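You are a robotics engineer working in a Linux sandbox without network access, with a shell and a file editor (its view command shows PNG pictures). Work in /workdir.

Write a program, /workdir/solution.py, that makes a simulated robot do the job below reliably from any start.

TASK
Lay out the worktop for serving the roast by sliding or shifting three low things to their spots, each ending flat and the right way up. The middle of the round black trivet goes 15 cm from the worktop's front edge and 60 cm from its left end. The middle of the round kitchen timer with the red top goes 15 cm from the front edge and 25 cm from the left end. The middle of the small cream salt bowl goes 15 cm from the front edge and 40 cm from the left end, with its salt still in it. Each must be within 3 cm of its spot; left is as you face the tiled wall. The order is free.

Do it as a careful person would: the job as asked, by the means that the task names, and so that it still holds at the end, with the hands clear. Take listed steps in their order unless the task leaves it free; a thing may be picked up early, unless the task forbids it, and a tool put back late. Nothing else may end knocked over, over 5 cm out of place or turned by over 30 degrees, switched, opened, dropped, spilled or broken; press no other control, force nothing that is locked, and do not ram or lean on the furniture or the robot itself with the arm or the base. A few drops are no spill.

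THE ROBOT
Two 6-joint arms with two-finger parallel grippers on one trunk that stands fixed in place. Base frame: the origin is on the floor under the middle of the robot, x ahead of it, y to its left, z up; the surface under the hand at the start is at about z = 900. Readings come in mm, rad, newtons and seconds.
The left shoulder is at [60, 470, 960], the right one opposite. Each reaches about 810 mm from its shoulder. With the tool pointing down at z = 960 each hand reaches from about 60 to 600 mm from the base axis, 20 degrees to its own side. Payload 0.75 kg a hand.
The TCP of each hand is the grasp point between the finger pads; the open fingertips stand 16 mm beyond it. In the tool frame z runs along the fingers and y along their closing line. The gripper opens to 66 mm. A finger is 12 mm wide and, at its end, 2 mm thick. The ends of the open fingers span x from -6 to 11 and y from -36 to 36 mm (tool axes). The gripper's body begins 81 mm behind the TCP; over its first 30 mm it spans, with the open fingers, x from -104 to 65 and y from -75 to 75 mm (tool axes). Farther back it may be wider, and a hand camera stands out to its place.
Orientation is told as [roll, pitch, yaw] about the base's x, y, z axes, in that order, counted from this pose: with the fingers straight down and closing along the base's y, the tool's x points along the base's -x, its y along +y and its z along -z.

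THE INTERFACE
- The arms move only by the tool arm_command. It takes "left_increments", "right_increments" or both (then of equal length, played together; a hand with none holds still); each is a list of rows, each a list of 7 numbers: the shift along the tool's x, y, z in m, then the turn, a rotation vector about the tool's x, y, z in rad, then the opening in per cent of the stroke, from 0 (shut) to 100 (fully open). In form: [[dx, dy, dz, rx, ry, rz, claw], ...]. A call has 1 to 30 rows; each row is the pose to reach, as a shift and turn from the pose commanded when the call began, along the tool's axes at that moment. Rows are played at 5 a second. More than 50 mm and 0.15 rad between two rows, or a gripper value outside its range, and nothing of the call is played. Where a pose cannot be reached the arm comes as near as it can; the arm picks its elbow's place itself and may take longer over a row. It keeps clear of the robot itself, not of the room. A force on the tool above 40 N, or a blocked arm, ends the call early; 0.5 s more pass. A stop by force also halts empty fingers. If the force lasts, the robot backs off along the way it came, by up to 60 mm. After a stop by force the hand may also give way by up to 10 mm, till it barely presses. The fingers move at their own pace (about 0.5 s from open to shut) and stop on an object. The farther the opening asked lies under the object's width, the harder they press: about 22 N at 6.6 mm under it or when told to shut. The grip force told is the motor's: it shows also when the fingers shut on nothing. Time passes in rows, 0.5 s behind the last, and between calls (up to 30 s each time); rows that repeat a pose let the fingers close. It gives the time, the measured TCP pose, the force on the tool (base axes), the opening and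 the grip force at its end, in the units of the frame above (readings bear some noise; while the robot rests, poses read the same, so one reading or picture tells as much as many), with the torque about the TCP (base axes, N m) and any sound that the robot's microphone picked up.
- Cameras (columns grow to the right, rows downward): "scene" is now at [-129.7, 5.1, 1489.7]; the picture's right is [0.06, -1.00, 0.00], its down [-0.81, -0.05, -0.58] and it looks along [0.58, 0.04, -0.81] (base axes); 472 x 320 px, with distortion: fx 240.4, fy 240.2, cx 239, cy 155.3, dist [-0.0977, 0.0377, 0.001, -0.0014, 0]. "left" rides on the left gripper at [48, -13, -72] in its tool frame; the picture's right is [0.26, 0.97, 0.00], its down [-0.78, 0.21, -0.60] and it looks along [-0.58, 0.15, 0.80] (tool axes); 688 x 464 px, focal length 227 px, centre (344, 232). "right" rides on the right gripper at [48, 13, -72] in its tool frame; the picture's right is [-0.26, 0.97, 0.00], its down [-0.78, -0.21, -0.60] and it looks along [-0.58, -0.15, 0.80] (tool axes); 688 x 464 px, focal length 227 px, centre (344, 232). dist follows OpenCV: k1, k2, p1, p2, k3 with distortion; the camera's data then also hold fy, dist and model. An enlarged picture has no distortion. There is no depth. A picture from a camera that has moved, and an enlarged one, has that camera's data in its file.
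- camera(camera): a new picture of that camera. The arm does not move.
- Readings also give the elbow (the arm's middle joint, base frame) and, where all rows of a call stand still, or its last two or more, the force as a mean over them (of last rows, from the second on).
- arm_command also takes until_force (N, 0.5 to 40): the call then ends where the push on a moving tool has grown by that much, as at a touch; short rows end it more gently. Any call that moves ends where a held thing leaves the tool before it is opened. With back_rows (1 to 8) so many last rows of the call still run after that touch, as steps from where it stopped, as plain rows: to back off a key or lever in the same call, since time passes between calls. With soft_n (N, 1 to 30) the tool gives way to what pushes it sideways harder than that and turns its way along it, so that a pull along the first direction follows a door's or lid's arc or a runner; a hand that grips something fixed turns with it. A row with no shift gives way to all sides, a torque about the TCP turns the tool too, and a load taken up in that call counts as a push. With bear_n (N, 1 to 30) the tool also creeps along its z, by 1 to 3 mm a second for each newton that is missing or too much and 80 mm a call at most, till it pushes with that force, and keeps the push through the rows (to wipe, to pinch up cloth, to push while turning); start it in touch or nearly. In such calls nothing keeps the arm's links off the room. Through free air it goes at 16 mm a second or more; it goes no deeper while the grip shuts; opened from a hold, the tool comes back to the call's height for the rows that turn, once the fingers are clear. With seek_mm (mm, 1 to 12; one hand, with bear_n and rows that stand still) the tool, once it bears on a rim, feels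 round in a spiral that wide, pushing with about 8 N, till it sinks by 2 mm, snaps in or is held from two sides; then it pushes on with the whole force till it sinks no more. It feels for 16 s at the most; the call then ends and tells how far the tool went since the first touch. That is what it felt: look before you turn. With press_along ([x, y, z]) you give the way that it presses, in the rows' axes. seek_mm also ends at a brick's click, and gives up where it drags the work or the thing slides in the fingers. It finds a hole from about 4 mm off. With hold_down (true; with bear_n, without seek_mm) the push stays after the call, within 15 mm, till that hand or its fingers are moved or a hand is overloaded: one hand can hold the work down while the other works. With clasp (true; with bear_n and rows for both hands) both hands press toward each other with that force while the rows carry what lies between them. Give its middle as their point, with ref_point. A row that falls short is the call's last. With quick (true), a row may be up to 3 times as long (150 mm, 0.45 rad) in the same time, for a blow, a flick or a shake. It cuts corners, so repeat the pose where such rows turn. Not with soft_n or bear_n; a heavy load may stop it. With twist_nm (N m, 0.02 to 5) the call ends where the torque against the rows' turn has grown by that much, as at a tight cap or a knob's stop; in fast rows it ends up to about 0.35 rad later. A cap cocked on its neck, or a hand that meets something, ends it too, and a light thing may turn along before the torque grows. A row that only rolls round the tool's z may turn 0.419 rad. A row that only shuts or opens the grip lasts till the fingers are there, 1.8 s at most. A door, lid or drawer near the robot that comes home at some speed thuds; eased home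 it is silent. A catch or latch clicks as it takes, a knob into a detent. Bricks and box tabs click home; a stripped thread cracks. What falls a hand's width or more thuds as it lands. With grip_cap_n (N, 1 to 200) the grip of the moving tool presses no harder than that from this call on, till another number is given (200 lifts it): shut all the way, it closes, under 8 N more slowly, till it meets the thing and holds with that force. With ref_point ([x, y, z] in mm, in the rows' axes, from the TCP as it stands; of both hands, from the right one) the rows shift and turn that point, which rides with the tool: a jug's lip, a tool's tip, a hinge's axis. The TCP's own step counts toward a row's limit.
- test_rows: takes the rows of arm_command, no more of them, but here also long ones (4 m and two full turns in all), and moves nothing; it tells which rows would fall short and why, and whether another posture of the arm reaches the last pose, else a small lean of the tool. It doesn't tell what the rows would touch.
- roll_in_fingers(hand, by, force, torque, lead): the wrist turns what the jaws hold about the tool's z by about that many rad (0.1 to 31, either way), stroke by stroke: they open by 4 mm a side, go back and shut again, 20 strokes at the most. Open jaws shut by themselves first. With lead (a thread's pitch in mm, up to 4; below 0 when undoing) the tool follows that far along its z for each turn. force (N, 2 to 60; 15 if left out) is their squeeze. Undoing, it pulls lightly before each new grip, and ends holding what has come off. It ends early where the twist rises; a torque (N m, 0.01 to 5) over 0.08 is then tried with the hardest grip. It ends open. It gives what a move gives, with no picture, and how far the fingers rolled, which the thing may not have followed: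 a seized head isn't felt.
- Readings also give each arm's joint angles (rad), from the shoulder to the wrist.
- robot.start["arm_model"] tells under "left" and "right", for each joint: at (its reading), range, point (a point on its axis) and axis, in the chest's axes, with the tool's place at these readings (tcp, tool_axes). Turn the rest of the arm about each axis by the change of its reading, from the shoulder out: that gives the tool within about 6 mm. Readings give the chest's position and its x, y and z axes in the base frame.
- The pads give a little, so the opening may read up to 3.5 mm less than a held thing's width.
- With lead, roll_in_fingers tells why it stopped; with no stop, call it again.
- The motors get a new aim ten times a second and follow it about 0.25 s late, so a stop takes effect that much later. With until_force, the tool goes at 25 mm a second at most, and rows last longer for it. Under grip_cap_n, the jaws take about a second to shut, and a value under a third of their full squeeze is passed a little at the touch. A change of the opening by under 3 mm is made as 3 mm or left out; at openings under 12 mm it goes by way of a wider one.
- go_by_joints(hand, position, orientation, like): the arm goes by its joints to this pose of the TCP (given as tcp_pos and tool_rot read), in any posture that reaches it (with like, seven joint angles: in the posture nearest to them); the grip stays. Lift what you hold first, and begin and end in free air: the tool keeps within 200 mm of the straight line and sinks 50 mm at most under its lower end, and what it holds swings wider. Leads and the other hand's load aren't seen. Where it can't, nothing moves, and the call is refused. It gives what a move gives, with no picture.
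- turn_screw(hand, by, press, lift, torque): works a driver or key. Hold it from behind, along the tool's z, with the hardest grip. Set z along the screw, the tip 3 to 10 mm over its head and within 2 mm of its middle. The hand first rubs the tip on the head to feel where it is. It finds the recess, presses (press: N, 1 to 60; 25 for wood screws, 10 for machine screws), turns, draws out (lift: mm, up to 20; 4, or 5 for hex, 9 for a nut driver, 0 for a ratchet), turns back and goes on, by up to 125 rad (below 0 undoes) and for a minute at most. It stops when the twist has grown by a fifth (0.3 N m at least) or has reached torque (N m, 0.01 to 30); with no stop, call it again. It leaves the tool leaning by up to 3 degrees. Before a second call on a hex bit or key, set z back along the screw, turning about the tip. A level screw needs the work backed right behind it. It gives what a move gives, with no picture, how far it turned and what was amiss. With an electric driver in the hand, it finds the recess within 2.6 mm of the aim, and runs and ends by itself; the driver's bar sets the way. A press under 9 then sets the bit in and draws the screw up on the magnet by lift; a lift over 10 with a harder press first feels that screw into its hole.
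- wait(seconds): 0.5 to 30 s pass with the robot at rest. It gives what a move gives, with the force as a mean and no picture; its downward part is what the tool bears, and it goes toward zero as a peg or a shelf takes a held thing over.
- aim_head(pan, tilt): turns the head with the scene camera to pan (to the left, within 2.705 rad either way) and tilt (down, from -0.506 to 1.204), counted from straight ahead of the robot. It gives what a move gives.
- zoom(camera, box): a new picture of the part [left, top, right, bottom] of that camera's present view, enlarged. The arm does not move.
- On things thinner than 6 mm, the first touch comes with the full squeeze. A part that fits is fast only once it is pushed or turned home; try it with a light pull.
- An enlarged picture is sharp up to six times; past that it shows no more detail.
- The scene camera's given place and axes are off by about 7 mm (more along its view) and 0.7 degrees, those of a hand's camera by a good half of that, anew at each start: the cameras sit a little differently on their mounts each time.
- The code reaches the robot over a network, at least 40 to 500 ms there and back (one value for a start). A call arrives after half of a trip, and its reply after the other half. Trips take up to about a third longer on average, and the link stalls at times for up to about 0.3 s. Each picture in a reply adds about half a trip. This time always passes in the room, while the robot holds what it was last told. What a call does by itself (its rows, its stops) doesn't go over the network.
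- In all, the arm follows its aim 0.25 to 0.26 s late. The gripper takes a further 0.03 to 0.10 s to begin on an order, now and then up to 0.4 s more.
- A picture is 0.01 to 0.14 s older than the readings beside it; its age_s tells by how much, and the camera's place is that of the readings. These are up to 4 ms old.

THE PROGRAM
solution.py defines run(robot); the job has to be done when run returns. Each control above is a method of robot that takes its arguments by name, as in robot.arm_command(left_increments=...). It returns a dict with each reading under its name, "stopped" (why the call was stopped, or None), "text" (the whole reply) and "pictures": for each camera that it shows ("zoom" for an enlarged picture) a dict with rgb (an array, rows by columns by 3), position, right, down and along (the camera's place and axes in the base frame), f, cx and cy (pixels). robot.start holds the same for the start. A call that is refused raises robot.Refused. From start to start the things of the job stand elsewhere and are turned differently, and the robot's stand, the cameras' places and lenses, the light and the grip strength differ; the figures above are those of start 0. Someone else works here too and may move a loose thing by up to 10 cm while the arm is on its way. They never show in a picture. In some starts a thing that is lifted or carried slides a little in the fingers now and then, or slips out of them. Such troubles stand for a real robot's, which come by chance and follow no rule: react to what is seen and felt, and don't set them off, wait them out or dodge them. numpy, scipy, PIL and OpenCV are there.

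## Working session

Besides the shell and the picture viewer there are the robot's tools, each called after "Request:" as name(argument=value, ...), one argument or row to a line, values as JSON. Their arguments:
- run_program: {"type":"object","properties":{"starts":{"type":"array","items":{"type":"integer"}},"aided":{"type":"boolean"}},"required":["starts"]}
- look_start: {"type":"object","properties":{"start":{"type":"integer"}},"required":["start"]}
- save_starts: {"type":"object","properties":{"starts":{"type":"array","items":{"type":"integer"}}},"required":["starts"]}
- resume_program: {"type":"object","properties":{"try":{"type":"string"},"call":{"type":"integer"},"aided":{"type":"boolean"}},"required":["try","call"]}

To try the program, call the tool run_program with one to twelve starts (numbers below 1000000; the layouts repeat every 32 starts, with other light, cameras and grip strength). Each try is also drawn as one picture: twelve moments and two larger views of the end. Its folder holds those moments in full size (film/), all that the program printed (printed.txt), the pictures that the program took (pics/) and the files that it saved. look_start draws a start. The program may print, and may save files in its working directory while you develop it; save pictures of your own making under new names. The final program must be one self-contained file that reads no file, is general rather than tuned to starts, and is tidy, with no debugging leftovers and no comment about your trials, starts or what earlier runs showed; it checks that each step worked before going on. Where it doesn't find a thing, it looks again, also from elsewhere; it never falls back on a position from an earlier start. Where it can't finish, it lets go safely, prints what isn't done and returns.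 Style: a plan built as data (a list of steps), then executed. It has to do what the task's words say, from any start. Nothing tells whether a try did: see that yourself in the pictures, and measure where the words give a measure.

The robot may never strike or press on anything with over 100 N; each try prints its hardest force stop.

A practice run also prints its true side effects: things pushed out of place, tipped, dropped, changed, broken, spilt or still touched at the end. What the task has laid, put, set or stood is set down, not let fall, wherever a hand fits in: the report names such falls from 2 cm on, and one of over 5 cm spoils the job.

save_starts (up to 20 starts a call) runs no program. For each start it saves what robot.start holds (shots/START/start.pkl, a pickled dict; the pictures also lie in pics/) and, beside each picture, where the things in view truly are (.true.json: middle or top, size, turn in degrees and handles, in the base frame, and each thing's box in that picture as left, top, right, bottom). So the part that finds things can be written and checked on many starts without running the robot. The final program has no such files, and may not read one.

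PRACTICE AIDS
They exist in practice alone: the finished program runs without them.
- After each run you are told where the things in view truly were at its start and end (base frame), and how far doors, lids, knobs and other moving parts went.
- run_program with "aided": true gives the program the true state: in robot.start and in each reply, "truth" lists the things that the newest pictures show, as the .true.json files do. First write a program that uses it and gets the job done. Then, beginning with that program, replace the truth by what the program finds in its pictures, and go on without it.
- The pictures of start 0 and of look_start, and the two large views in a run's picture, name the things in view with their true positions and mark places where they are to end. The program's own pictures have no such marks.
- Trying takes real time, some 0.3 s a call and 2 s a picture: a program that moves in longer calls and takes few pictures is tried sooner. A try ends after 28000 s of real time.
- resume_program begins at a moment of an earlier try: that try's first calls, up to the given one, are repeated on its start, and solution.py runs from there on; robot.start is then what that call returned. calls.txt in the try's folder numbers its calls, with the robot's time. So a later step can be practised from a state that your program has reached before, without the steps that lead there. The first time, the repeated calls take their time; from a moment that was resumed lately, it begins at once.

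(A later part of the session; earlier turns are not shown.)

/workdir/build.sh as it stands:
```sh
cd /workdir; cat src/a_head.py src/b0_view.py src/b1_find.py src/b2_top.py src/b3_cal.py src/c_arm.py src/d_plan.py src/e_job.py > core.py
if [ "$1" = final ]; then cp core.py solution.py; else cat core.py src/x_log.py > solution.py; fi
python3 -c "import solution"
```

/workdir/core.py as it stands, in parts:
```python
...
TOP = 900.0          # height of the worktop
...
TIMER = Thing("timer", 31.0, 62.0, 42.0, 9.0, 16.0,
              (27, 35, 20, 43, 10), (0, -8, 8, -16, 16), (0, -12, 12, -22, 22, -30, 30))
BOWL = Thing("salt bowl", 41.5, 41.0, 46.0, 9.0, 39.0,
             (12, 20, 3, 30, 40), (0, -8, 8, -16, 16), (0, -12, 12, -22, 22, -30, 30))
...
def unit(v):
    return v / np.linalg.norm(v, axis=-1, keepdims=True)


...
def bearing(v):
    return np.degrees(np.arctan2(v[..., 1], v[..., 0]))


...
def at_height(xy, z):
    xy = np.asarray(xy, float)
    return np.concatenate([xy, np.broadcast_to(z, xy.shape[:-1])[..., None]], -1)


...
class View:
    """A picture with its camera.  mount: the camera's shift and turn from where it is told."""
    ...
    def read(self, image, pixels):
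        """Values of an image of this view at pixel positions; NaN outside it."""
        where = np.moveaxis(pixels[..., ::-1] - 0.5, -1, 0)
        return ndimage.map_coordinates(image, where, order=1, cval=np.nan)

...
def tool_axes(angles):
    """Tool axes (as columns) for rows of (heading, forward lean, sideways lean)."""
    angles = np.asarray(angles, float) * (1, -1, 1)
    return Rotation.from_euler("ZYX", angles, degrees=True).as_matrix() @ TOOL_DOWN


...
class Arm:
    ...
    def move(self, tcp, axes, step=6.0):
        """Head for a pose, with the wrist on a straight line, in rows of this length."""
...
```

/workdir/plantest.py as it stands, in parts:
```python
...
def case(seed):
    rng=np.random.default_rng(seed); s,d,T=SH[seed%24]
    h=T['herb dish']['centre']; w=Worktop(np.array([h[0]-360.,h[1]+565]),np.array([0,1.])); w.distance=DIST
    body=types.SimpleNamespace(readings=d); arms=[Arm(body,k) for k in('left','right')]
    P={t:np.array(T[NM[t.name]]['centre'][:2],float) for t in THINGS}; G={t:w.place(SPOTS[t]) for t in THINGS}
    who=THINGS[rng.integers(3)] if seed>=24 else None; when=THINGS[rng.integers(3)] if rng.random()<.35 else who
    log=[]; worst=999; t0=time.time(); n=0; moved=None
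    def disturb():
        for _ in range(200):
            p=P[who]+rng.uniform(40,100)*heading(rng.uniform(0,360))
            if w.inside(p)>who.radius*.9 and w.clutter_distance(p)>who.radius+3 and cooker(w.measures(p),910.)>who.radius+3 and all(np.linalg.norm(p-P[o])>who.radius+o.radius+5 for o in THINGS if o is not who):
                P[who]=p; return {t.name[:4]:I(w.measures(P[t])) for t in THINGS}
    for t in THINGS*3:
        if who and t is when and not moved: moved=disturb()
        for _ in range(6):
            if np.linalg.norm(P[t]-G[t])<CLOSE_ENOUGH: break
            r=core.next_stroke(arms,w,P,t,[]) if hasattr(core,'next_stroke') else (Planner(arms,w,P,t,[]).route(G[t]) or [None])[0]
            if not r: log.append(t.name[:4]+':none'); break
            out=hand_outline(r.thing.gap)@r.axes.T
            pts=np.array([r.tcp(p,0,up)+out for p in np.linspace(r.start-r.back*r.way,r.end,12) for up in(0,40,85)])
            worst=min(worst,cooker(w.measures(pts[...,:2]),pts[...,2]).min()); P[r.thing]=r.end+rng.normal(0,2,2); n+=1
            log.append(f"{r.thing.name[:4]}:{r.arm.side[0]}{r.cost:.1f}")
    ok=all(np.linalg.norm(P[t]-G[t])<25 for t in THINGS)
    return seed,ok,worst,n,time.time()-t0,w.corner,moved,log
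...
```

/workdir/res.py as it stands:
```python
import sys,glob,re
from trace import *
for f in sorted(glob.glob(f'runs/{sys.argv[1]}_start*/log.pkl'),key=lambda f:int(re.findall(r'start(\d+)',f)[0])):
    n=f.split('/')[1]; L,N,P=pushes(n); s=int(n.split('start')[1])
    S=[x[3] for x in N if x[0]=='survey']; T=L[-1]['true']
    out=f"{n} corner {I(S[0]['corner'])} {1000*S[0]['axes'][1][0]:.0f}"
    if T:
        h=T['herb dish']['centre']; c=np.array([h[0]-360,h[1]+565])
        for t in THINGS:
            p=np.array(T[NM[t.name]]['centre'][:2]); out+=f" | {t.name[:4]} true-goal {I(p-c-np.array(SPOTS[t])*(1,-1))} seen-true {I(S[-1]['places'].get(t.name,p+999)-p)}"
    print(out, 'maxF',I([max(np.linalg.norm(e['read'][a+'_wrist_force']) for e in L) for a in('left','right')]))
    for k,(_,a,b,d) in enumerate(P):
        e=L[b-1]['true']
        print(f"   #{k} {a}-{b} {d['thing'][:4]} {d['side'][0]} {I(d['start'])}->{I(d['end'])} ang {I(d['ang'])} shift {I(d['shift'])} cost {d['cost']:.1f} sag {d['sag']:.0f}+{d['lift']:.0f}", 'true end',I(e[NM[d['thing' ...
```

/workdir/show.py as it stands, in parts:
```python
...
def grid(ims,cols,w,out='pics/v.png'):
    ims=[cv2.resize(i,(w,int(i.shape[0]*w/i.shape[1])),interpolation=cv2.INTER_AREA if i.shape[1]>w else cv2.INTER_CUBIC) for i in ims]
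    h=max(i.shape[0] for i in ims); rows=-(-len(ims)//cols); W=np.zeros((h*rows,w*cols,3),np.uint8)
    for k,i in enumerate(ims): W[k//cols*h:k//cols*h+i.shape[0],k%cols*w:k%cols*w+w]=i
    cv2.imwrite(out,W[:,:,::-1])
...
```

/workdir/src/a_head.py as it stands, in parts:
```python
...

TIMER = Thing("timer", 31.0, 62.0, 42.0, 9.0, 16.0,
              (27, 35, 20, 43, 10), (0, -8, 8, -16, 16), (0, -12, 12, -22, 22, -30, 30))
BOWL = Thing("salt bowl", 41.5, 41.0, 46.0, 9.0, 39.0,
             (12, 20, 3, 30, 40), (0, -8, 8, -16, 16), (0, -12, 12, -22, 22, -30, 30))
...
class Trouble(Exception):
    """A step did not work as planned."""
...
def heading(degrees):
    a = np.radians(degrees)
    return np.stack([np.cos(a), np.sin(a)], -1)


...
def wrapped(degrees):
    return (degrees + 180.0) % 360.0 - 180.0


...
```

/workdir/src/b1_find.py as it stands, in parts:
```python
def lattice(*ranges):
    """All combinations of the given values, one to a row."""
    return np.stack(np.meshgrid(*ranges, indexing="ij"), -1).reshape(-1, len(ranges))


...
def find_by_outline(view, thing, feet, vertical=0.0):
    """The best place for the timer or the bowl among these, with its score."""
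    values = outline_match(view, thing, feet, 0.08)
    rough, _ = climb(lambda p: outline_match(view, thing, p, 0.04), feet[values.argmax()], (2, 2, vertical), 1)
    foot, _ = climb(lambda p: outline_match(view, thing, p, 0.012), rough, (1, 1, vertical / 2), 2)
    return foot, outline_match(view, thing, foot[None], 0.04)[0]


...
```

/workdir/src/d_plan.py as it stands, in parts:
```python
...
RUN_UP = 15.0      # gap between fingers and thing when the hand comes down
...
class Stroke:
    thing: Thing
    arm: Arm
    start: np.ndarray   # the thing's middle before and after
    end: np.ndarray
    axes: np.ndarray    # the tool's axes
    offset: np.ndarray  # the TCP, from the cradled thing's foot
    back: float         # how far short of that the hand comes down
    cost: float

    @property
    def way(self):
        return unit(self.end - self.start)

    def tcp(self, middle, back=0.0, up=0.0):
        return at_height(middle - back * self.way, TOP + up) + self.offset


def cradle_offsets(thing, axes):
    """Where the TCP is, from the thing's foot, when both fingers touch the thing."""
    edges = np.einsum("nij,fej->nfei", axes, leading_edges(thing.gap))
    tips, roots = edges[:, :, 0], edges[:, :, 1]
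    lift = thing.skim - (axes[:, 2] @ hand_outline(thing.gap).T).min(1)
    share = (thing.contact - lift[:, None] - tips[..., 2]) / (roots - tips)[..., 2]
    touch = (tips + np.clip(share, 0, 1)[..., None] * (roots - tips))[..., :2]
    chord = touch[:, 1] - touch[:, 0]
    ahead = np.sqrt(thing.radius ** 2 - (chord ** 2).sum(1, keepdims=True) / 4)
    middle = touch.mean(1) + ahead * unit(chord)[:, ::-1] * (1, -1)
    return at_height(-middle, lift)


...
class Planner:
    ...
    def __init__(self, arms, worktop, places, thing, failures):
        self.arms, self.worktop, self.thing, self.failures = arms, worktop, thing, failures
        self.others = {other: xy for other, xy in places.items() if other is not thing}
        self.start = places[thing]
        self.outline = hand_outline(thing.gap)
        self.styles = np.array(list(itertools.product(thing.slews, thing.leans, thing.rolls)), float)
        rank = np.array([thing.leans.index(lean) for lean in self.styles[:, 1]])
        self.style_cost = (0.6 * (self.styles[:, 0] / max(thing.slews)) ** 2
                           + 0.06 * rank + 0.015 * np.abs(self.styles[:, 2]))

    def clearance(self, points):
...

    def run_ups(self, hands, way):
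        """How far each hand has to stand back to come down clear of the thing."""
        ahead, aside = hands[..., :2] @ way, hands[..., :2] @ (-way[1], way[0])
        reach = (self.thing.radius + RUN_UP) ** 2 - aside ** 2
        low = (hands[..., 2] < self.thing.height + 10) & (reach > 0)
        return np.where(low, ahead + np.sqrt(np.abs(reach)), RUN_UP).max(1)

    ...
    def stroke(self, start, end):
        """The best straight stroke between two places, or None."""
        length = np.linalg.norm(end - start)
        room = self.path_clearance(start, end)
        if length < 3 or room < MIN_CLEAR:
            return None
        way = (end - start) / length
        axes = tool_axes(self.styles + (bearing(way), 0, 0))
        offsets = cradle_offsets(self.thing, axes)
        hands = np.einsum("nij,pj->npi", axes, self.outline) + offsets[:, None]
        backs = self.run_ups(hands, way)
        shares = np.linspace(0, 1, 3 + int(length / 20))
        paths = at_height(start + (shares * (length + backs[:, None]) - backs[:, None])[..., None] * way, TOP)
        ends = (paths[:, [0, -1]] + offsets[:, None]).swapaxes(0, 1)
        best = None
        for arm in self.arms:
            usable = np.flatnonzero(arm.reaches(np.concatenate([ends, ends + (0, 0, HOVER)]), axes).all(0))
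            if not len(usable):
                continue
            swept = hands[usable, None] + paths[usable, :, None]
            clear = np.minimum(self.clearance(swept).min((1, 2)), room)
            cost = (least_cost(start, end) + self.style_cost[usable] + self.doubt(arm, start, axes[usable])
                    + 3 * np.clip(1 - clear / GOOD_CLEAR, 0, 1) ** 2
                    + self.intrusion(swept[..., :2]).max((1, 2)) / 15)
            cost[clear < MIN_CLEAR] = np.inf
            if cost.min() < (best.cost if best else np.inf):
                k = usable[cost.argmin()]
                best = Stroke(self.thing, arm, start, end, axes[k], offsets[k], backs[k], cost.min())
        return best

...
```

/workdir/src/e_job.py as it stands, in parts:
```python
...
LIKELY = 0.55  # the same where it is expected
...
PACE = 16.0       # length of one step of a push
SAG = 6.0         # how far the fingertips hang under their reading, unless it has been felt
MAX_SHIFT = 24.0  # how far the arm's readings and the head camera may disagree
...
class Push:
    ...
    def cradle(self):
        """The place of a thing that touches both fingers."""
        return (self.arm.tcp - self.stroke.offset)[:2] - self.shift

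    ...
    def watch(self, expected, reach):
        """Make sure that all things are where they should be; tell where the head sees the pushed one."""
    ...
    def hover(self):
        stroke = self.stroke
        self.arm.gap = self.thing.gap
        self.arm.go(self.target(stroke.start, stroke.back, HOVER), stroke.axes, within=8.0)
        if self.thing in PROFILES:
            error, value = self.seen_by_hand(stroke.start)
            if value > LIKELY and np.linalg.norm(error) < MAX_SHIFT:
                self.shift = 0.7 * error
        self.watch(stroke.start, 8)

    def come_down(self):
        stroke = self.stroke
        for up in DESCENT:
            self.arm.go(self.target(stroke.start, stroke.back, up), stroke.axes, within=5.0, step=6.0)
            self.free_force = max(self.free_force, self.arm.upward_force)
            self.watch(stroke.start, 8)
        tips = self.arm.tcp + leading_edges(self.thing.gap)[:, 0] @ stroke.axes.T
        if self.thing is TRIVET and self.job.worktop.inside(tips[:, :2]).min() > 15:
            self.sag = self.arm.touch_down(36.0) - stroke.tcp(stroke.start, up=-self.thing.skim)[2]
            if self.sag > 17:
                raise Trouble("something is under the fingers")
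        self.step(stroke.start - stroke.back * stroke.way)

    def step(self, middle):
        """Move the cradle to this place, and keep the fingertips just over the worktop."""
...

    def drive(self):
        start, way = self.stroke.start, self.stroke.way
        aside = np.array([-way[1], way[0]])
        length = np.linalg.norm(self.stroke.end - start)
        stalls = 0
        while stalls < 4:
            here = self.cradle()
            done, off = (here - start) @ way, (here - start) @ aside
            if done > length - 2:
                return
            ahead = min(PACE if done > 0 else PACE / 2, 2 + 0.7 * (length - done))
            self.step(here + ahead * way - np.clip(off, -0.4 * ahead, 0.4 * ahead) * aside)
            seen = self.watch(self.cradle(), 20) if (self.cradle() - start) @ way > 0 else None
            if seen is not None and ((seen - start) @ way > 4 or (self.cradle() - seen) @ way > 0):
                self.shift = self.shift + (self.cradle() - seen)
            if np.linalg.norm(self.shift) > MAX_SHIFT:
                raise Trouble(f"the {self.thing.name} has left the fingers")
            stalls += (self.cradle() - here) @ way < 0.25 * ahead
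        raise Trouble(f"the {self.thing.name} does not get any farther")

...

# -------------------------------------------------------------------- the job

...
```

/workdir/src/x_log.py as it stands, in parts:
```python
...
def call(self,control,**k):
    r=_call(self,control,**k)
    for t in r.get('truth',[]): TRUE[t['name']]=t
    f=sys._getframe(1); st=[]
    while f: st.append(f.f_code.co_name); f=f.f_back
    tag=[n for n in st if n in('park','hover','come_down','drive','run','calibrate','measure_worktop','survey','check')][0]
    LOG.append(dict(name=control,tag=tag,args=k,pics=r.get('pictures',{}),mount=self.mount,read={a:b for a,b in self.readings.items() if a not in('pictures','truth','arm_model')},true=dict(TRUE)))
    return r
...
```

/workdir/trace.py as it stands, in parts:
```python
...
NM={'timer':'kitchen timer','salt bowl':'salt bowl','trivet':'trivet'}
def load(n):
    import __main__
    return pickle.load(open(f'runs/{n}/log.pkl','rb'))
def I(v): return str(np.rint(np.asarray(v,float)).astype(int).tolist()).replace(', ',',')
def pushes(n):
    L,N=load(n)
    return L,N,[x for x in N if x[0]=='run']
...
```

```bash
cd /workdir; python3 res.py 010 | grep -v corner | cut -c1-125 | sed -n '1,5p;13,20p'; python3 res.py 010 | grep -o 'triv r.*' | grep -o 'sag [-0-9+]*' | tr '\n' ' '; echo; python3 trace.py 010_start7 0 | sed -n '/^#0/,/^#1/p' | cut -c1-110 | tail -12; python3 trace.py 010_start14 1 | sed -n '/^#1/,/^#2/p' | cut -c1-110 | tail -24
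```

```text
   #0 12-47 time r [333,-30]->[380,149] ang [63,43,-16] shift [-3,-4] cost 1.9 sag 6+0 true end [374,10]
   #1 51-91 time r [374,11]->[380,149] ang [57,43,-16] shift [-2,-4] cost 2.9 sag 6+0 true end [394,30]
   #2 95-122 time r [393,30]->[403,69] ang [76,20,-8] shift [4,-7] cost 1.3 sag 6+0 true end [402,66]
   #3 126-158 time r [403,67]->[380,149] ang [93,35,-16] shift [6,-4] cost 1.6 sag 6+0 true end [381,152]
   #4 162-202 salt r [385,-147]->[380,-1] ang [92,12,0] shift [1,-5] cost 1.3 sag 6+0 true end [380,-2]
   #2 106-160 triv r [387,-471]->[381,-202] ang [91,15,0] shift [0,5] cost 1.5 sag 0+0 true end [381,-198]
   #0 12-47 time r [334,43]->[382,148] ang [78,35,-8] shift [0,-1] cost 1.5 sag 6+0 true end [379,148]
   #1 51-91 salt r [349,-156]->[382,-2] ang [78,12,0] shift [1,0] cost 1.3 sag 6+0 true end [379,-5]
   #2 95-139 triv r [391,-395]->[382,-202] ang [93,15,0] shift [-7,2] cost 1.4 sag 1+0 true end [382,-201]
   #0 12-49 time r [380,-19]->[431,99] ang [67,35,0] shift [-3,2] cost 1.3 sag 6+0 true end [428,98]
   #1 53-87 salt r [495,-171]->[431,-51] ang [88,12,-16] shift [-31,-2] cost 2.7 sag 6+0 true end [463,-92]
   #2 91-123 salt r [463,-93]->[431,-51] ang [106,12,-16] shift [-4,4] cost 1.9 sag 6+0 true end [429,-51]
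   #3 127-173 triv r [409,-447]->[431,-251] ang [84,15,0] shift [2,5] cost 1.4 sag 0+0 true end [430,-250]
sag 3+0 sag 1+0 sag 0+0 sag 1+0 sag 0+0 sag 2+0 sag -1+0 sag 1+0 
       right true [354,1,917] seen-true [-3,-3] 0.48 dz -1
  37 drive n3 tcp [320,-10,935] err [0,-1,0] rot [-16,-43,63] F [-6,-16,-1] 
       scene true [363,7,917] seen-true [-1,2] 0.31 
       right true [363,7,917] seen-true [-1,9] 0.50 dz -1
  40 drive n3 tcp [325,6,936] err [1,0,0] rot [-16,-43,63] F [-5,-15,0] 
       scene true [371,11,917] seen-true [-19,29] 0.09 
       right true [371,11,917] seen-true [-10,18] 0.49 dz -1
  43 drive n3 tcp [329,22,934] err [1,0,-1] rot [-16,-43,63] F [-5,-16,0] 
       scene true [372,12,917] seen-true [-47,40] 0.02 
       right true [372,12,917] seen-true [28,50] 0.37 dz -3
  46 run n5 tcp [325,-8,937] err [3,-4,-3] rot [-16,-43,63] F [5,18,-2] 
#1 calls 51-91 timer right [374,11]->[380,149] ang [57,43,-16] back 30 off [-28,-27,29] shift [-2,-4] cost 2.9
  64 come_ n3 tcp [505,-238,962] err [-3,4,0] rot [-16,-12,89] F [3,0,7] 
       scene true [494,-170,920] seen-true [1,-1] 0.94 
  66 come_ n3 tcp [510,-247,950] err [2,-4,-1] rot [-16,-12,88] F [4,2,7] 
       scene true [494,-170,920] seen-true [1,-1] 0.94 
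  68 come_ n3 tcp [507,-238,939] err [-1,4,1] rot [-16,-12,89] F [3,1,6] 
  69 drive n2 tcp [503,-232,938] err [1,0,0] rot [-16,-12,88] F [2,1,7] 
  70 drive n2 tcp [498,-225,936] err [0,0,-2] rot [-16,-12,88] F [3,1,5] 
  71 drive n2 tcp [497,-216,940] err [2,1,2] rot [-16,-12,88] F [-2,-2,-6] 
  72 drive n2 tcp [490,-212,936] err [0,-1,-2] rot [-16,-12,89] F [15,7,0] 
       scene true [494,-170,920] seen-true [2,1] 0.90 
  74 drive n3 tcp [482,-199,936] err [0,-1,-2] rot [-16,-12,88] F [16,8,-1] 
       scene true [488,-159,920] seen-true [1,2] 0.87 
  76 drive n3 tcp [472,-187,936] err [-1,-1,-2] rot [-16,-12,88] F [17,10,0] 
       scene true [481,-145,920] seen-true [1,1] 0.89 
  78 drive n3 tcp [462,-174,937] err [-1,0,-1] rot [-16,-12,88] F [15,10,-1] 
       scene true [473,-131,920] seen-true [1,1] 0.91 
  80 drive n3 tcp [456,-158,943] err [2,2,5] rot [-17,-12,88] F [1,-1,-8] 
       scene true [469,-117,920] seen-true [2,1] 0.88 
  82 drive n3 tcp [444,-150,938] err [1,-4,0] rot [-16,-12,88] F [-1,-4,4] 
       scene true [466,-106,920] seen-true [1,-1] 0.89 
  84 drive n3 tcp [431,-137,939] err [-1,2,0] rot [-16,-12,88] F [5,3,-4] 
       scene true [463,-93,920] seen-true [1,1] 0.92 
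  86 run n7 tcp [450,-170,940] err [2,-2,-5] rot [-15,-12,88] F [15,13,0] 
#2 calls 91-123 salt bowl right [463,-93]->[431,-51] ang [106,12,-16] back 28 off [11,-41,32] shift [-4,4] cos
```

```bash
cd /workdir; python3 trace.py 010_start7 0 | sed -n '/^#0/,/^#1/p' | cut -c1-130 | sed -n '1,4p;16,32p'; python3 - <<'E'
from trace import *; from show import *
L,N=load('010_start7')
ims=[lab(L[i]['pics']['right']['rgb'],str(i)) for i in range(12,47) if 'right' in L[i]['pics']]
print(len(ims)); grid(ims[-6:],3,480)
E
```

```text
#0 calls 12-47 timer right [333,-30]->[380,149] ang [63,43,-16] back 23 off [-25,-30,29] shift [-3,-4] cost 1.89 sag 6+0 true [334
  12 hover n22 tcp [298,-84,1002] err [-5,-2,-18] rot [-17,-40,64] F [-5,-12,-1] 
  13 hover n3 tcp [305,-82,1021] err [2,0,1] rot [-16,-43,63] F [-1,1,-8] 
       right true [334,-30,917] seen-true [22,-12] 0.95 dz -15
  26 come_ n3 tcp [306,-83,934] err [3,-1,-1] rot [-16,-43,63] F [1,2,5] 
  27 drive n2 tcp [301,-71,937] err [-4,4,2] rot [-16,-43,64] F [-3,-13,0] 
  28 drive n2 tcp [308,-66,936] err [2,-2,0] rot [-15,-43,63] F [-6,-12,-1] 
  29 drive n2 tcp [307,-56,934] err [-2,2,-1] rot [-16,-43,63] F [-4,-14,1] 
       scene true [336,-24,917] seen-true [-2,2] 0.60 
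  31 drive n3 tcp [313,-40,936] err [1,1,0] rot [-16,-43,63] F [-4,-16,0] 
       scene true [346,-11,917] seen-true [-1,1] 0.54 
       right true [346,-11,917] seen-true [-12,1] 0.43 dz -1
  34 drive n3 tcp [316,-25,935] err [0,0,0] rot [-16,-43,63] F [-4,-14,-1] 
       scene true [354,1,917] seen-true [-2,1] 0.46 
       right true [354,1,917] seen-true [-3,-3] 0.48 dz -1
  37 drive n3 tcp [320,-10,935] err [0,-1,0] rot [-16,-43,63] F [-6,-16,-1] 
       scene true [363,7,917] seen-true [-1,2] 0.31 
       right true [363,7,917] seen-true [-1,9] 0.50 dz -1
  40 drive n3 tcp [325,6,936] err [1,0,0] rot [-16,-43,63] F [-5,-15,0] 
       scene true [371,11,917] seen-true [-19,29] 0.09 
       right true [371,11,917] seen-true [-10,18] 0.49 dz -1
6
```

View /workdir/pics/v.png

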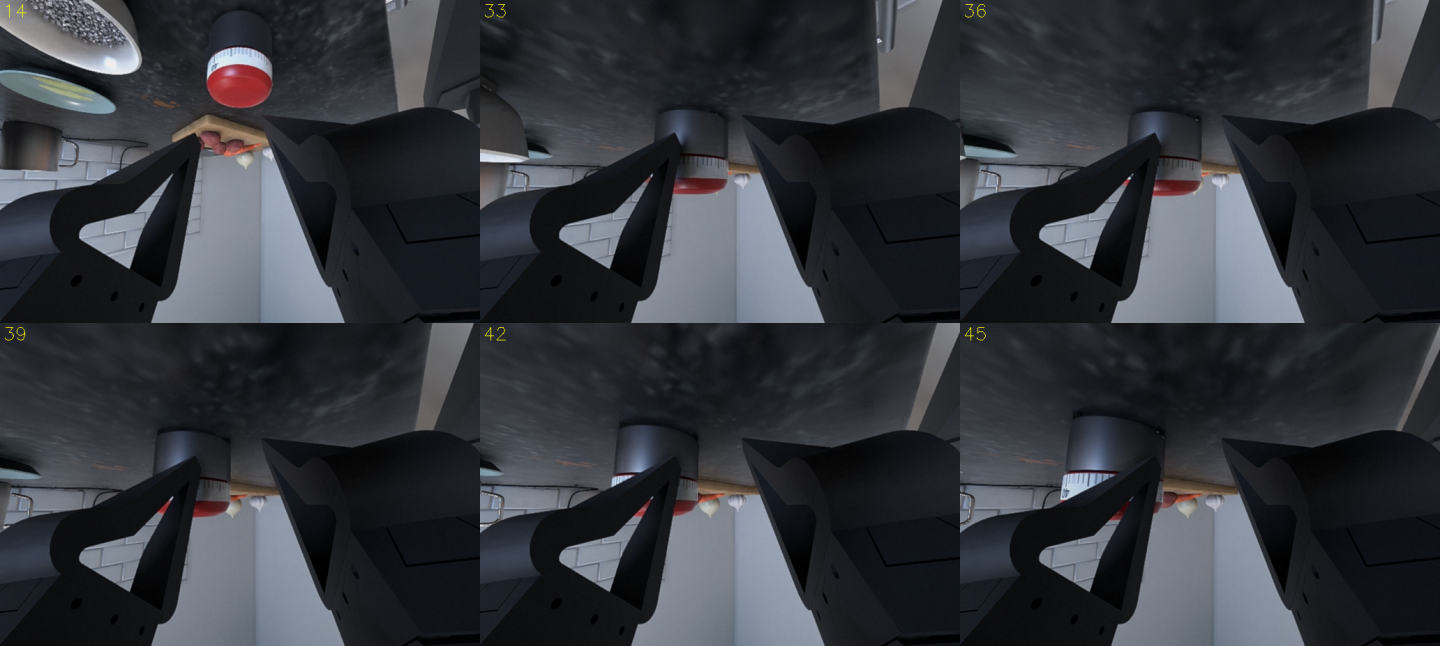

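```bash
cd /workdir; cat > ev6.py <<'E'
from trace import *; import glob
R=[]
for f in sorted(sum([glob.glob(f'runs/{r}*/log.pkl') for r in sys.argv[1:]],[])):
    n=f.split('/')[1]; L,N,P=pushes(n)
    for _,a,b,d in P:
        t={'timer':TIMER,'salt bowl':BOWL}.get(d['thing'])
        if not t: continue
        i=[i for i in range(a,b) if d['side'] in L[i]['pics']][0]; c=np.array(L[i]['true'][NM[t.name]]['centre'][:2])
        v=View(L[i]['pics'][d['side']])
        foot,val=find_by_outline(v,t,at_height(c,TOP)+lattice(*[np.arange(-20,21,5.)]*2,np.arange(-5,16,5.)),2.)
        w=unit(d['end']-d['start']); B=np.array([w,[-w[1],w[0]]])
        sh=[(np.array(L[j]['read'][d['side']+'_tcp_pos'])-d['offset'])[:2]-L[j]['true'][NM[t.name]]['centre'][:2] for j in range(a,b) if L[j]['tag']=='drive' and L[j]['name']=='camera' and (np.array(L[j]['true'][NM[t.name]]['centre'][:2])-c)@w>15]
        if not sh: continue
        m=B@(foot[:2]-c); s=B@np.median(sh[:3],0); R.append([*m,foot[2]-900,*s,t is TIMER,val])
        if np.abs(m-s).max()>11 or abs(s[1])>8: print(n,t.name[:4],d['side'][0],I(d['ang']),'way',I(bearing(w)),'hover',I(m),'dz',I(foot[2]-900),f'{val:.2f} actual',I(s))
R=np.array(R); np.set_printoptions(precision=2)
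for k in(1,0):
    r=R[R[:,5]==k]; print(len(r),'mean',r.mean(0)[:5],'std',r.std(0)[:5],'resid',(r[:,:2]-r[:,3:5]).std(0),'0.7:',(.7*r[:,:2]-r[:,3:5]).std(0),'.5:',(.5*r[:,:2]-r[:,3:5]).std(0))
E
python3 ev6.py 009 010
```

```text
009_start10 time r [74,43,0] way 74 hover [10,-5] dz 4 0.83 actual [-1,-14]
009_start10 salt r [90,12,-16] way 114 hover [10,-3] dz 7 0.67 actual [-2,-1]
009_start3 salt r [62,40,8] way 74 hover [-5,-4] dz 2 0.99 actual [-6,-11]
009_start4 salt r [84,12,0] way 96 hover [-8,2] dz 1 0.77 actual [3,0]
009_start6 time l [96,27,0] way 96 hover [21,1] dz -9 0.98 actual [8,-1]
010_start11 time r [59,43,-16] way 71 hover [13,3] dz -5 1.00 actual [7,9]
010_start15 time l [-93,27,0] way -93 hover [-11,-9] dz -25 0.65 actual [2,-10]
010_start16 salt r [110,3,-16] way 110 hover [-12,-2] dz -8 0.62 actual [1,0]
010_start7 time r [63,43,-16] way 75 hover [-7,-24] dz -14 0.98 actual [-2,8]
010_start7 time r [57,43,-16] way 87 hover [-13,-20] dz -13 1.00 actual [6,13]
19 mean [ 2.04 -4.76 -8.89  1.49 -1.03] std [9.09 7.5  7.58 4.51 6.34] resid [ 7.78 10.75] 0.7: [5.58 9.01] .5: [4.45 7.99]
16 mean [-1.46 -0.72 -0.19  1.66 -0.16] std [6.   2.9  5.78 3.38 3.81] resid [6.08 3.59] 0.7: [4.67 3.4 ] .5: [3.9 3.4]
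```

```bash
cd /workdir; python3 - <<'E'
def sub(p,a,b):
    s=open(p).read(); assert s.count(a)==1,(p,a,s.count(a)); open(p,'w').write(s.replace(a,b))
p='src/a_head.py'
sub(p,'42.0, 9.0, 16.0','50.0, 8.0, 16.0'); sub(p,'46.0, 9.0, 39.0','54.0, 9.0, 39.0')
sub(p,'(27, 35, 20, 43, 10)','(27, 20, 35, 10, 43)')
sub(p,'(0, -8, 8, -16, 16), (0, -12, 12, -22, 22, -30, 30))\nTRIVET','(0, -8, 8, -16, 16), (0, -10, 10, -19, 19, -27, 27))\nTRIVET')
p='src/d_plan.py'
sub(p,'''    back: float         # how far short of that the hand comes down
''','''    facing: np.ndarray  # the way that the cradle opens
    spread: float       # the angle from there to either finger's push
    back: float         # how far short of the thing the hand comes down
''')
sub(p,'middle - back * self.way','middle - back * self.facing')
sub(p,'''def cradle_offsets(thing, axes):
    """Where the TCP is, from the thing's foot, when both fingers touch the thing."""''','''def cradles(thing, axes):
    """Offset, facing and spread (see Stroke) for each of these hand poses."""''')
sub(p,'''    ahead = np.sqrt(thing.radius ** 2 - (chord ** 2).sum(1, keepdims=True) / 4)
    middle = touch.mean(1) + ahead * unit(chord)[:, ::-1] * (1, -1)
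    return at_height(-middle, lift)
''','''    facing = unit(chord)[:, ::-1] * (1, -1)
    spread = np.arcsin(np.linalg.norm(chord, axis=1) / 2 / thing.radius)
    middle = touch.mean(1) + thing.radius * np.cos(spread)[:, None] * facing
    return at_height(-middle, lift), facing, np.degrees(spread)
''')
sub(p,'''        self.style_cost = (0.6 * (self.styles[:, 0] / max(thing.slews)) ** 2
                           + 0.06 * rank + 0.015 * np.abs(self.styles[:, 2]))
''','''        askew = np.abs(bearing(cradles(thing, tool_axes(self.styles))[1])) / max(thing.slews)
        cost = 0.8 * askew ** 2 + 0.07 * rank + 0.015 * np.abs(self.styles[:, 2])
        self.styles, self.style_cost = self.styles[askew < 1.05], cost[askew < 1.05]
''')
sub(p,'''    def run_ups(self, hands, way):
        """How far each hand has to stand back to come down clear of the thing."""
        ahead, aside = hands[..., :2] @ way, hands[..., :2] @ (-way[1], way[0])
        reach = (self.thing.radius + RUN_UP) ** 2 - aside ** 2
''','''    def run_ups(self, hands, facings):
        """How far each hand has to stand back to come down clear of the thing."""
        ahead = np.einsum("npi,ni->np", hands[..., :2], facings)
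        reach = (self.thing.radius + RUN_UP) ** 2 - (hands[..., :2] ** 2).sum(-1) + ahead ** 2
''')
sub(p,'''        way = (end - start) / length
        axes = tool_axes(self.styles + (bearing(way), 0, 0))
        offsets = cradle_offsets(self.thing, axes)
''','''        axes = tool_axes(self.styles + (bearing(end - start), 0, 0))
        offsets, facings, spreads = cradles(self.thing, axes)
''')
sub(p,'''        backs = self.run_ups(hands, way)
        shares = np.linspace(0, 1, 3 + int(length / 20))
        paths = at_height(start + (shares * (length + backs[:, None]) - backs[:, None])[..., None] * way, TOP)
''','''        backs = self.run_ups(hands, facings)
        line = np.tile(np.linspace(start, end, 2 + int(length / 20)), (len(axes), 1, 1))
        paths = at_height(np.hstack([(start - backs[:, None] * facings)[:, None], line]), TOP)
''')
sub(p,'''                best = Stroke(self.thing, arm, start, end, axes[k], offsets[k], backs[k], cost.min())''','''                best = Stroke(self.thing, arm, start, end, axes[k], offsets[k],
                              facings[k], spreads[k], backs[k], cost.min())''')
p='src/e_job.py'
sub(p,'SAG = 6.0 ','SAG = 3.0 ')
sub(p,'''            if value > LIKELY and np.linalg.norm(error) < MAX_SHIFT:
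                self.shift = 0.7 * error
''','''            if value > LIKELY:
                self.shift = np.clip(0.5 * error, -10, 10)
''')
sub(p,'''        self.step(stroke.start - stroke.back * stroke.way)
''','''
    def close_in(self):
        stroke = self.stroke
        for back in np.linspace(stroke.back, 0, 2 + int(stroke.back / 10)):
            self.step(stroke.start - back * stroke.facing)
''')
s=open(p).read(); a=s.index('    def drive(self):'); b=s.index('# -------------------------------------------------------------------- the job')
s=s[:a]+'''    def course(self, here, ahead):
        """The way back onto the stroke's line, as far as the thing stays between both fingers."""
        stroke = self.stroke
        off = (here - stroke.start) @ (-stroke.way[1], stroke.way[0])
        wanted = bearing(stroke.way) - np.clip(math.degrees(math.atan2(off, ahead)), -22, 22)
        facing, limit = bearing(stroke.facing), max(0.75 * stroke.spread, 19)
        return heading(facing + np.clip(wrapped(wanted - facing), -limit, limit))

    def drive(self):
        start, way = self.stroke.start, self.stroke.way
        stalls = 0
        while stalls < 4:
            here = self.cradle()
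            rest = (self.stroke.end - here) @ way
            if rest < 2:
                return
            ahead = min(PACE, 2 + 0.7 * rest)
            self.step(here + ahead * self.course(here, ahead))
            seen = self.watch(self.cradle(), 20)
            if seen is not None and ((seen - start) @ way > 4 or (self.cradle() - seen) @ way > 0):
                self.shift = self.shift + (self.cradle() - seen)
            if np.linalg.norm(self.shift) > MAX_SHIFT:
                raise Trouble(f"the {self.thing.name} has left the fingers")
            stalls += (self.cradle() - here) @ way < 0.25 * ahead
        raise Trouble(f"the {self.thing.name} does not get any farther")

    def run(self):
        self.hover()
        self.come_down()
        try:
            self.close_in()
            self.drive()
        finally:
            clear = self.arm.tcp - at_height((self.stroke.back + 4) * self.stroke.facing, -6.0)
            self.arm.move(clear, self.stroke.axes)


'''+s[b:]
open(p,'w').write(s)
sub('src/x_log.py',"'come_down',","'come_down','close_in',")
sub('plantest.py','r.back*r.way','r.back*r.facing')
E
sh build.sh; export OMP_NUM_THREADS=1; time timeout 570 python3 plantest.py "range(300)" | cut -c1-150
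```

```text
26 True cook -1 n 3 t 1 [280,450] {'time': '[152,247]', 'salt': '[176,514]', 'triv': '[207,752]'} time:l2.3 salt:r1.6 triv:r3.4
58 False cook 104 n 2 t 4 [230,400] {'time': '[146,253]', 'salt': '[274,486]', 'triv': '[92,872]'} time:r1.9 salt:none triv:r1.6 salt:none salt:none
64 False cook 128 n 2 t 7 [230,400] {'time': '[147,249]', 'salt': '[270,462]', 'triv': '[111,690]'} time:r1.9 salt:none triv:r1.2 salt:none salt:none
72 True cook -15 n 3 t 1 [230,450] {'time': '[151,253]', 'salt': '[147,402]', 'triv': '[241,784]'} time:l1.3 salt:r1.3 triv:r5.9
121 False cook 73 n 3 t 6 [230,400] {'time': '[171,325]', 'salt': '[214,527]', 'triv': '[145,763]'} time:r1.7 salt:r4.5 triv:r1.3 time:none time:none
122 True cook 3 n 3 t 2 [280,450] {'time': '[150,248]', 'salt': '[148,400]', 'triv': '[249,735]'} time:l2.3 salt:r2.6 triv:r6.2
144 False cook 31 n 3 t 4 [230,450] {'time': '[193,335]', 'salt': '[150,399]', 'triv': '[171,808]'} time:l1.3 salt:r1.3 triv:r1.4 time:none time:none
156 True cook 7 n 4 t 3 [280,500] {'time': '[182,360]', 'salt': '[138,529]', 'triv': '[238,737]'} time:l2.3 time:l1.2 salt:r1.7 triv:r5.8
163 True cook 46 n 7 t 7 [230,450] {'time': '[152,249]', 'salt': '[209,369]', 'triv': '[159,728]'} time:l1.3 salt:r1.5 triv:r1.3 salt:l3.9 salt:l2.1 s
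197 True cook 2 n 3 t 2 [280,350] {'time': '[151,252]', 'salt': '[151,400]', 'triv': '[215,787]'} time:r1.3 salt:r2.8 triv:r3.7
204 True cook 1 n 4 t 3 [280,500] {'time': '[150,252]', 'salt': '[148,399]', 'triv': '[259,736]'} time:l2.3 time:l1.4 salt:r1.7 triv:r7.0
205 False cook 45 n 4 t 9 [230,400] {'time': '[154,249]', 'salt': '[207,362]', 'triv': '[162,794]'} time:r1.6 salt:r1.3 triv:r1.4 salt:l3.4 salt:none 
206 False cook 88 n 2 t 3 [280,350] {'time': '[153,249]', 'salt': '[287,462]', 'triv': '[129,795]'} time:r1.4 salt:none triv:r1.4 salt:none salt:none
230 False cook 88 n 2 t 4 [280,350] {'time': '[149,248]', 'salt': '[267,493]', 'triv': '[129,795]'} time:r1.4 salt:none triv:r1.4 salt:none salt:none
240 True cook -8 n 3 t 1 [230,450] {'time': '[152,251]', 'salt': '[110,529]', 'triv': '[236,780]'} time:l1.3 salt:r1.3 triv:r5.8
257 True cook -8 n 3 t 1 [280,600] {'time': '[151,252]', 'salt': '[149,396]', 'triv': '[219,762]'} time:l1.5 salt:l2.2 triv:r4.7
276 False cook 21 n 4 t 5 [280,500] {'time': '[150,251]', 'salt': '[209,448]', 'triv': '[197,757]'} time:l2.3 time:l1.2 salt:r1.7 triv:r2.1 salt:none 
278 False cook 88 n 3 t 5 [280,350] {'time': '[149,251]', 'salt': '[231,422]', 'triv': '[129,795]'} time:r1.4 salt:r2.7 triv:r1.4 salt:none salt:none
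300 fail 9 near 8 mean strokes 3.3666666666666667 max t 8.89510464668274
real	2m28.433s
user	4m49.252s
sys	0m4.768s
```

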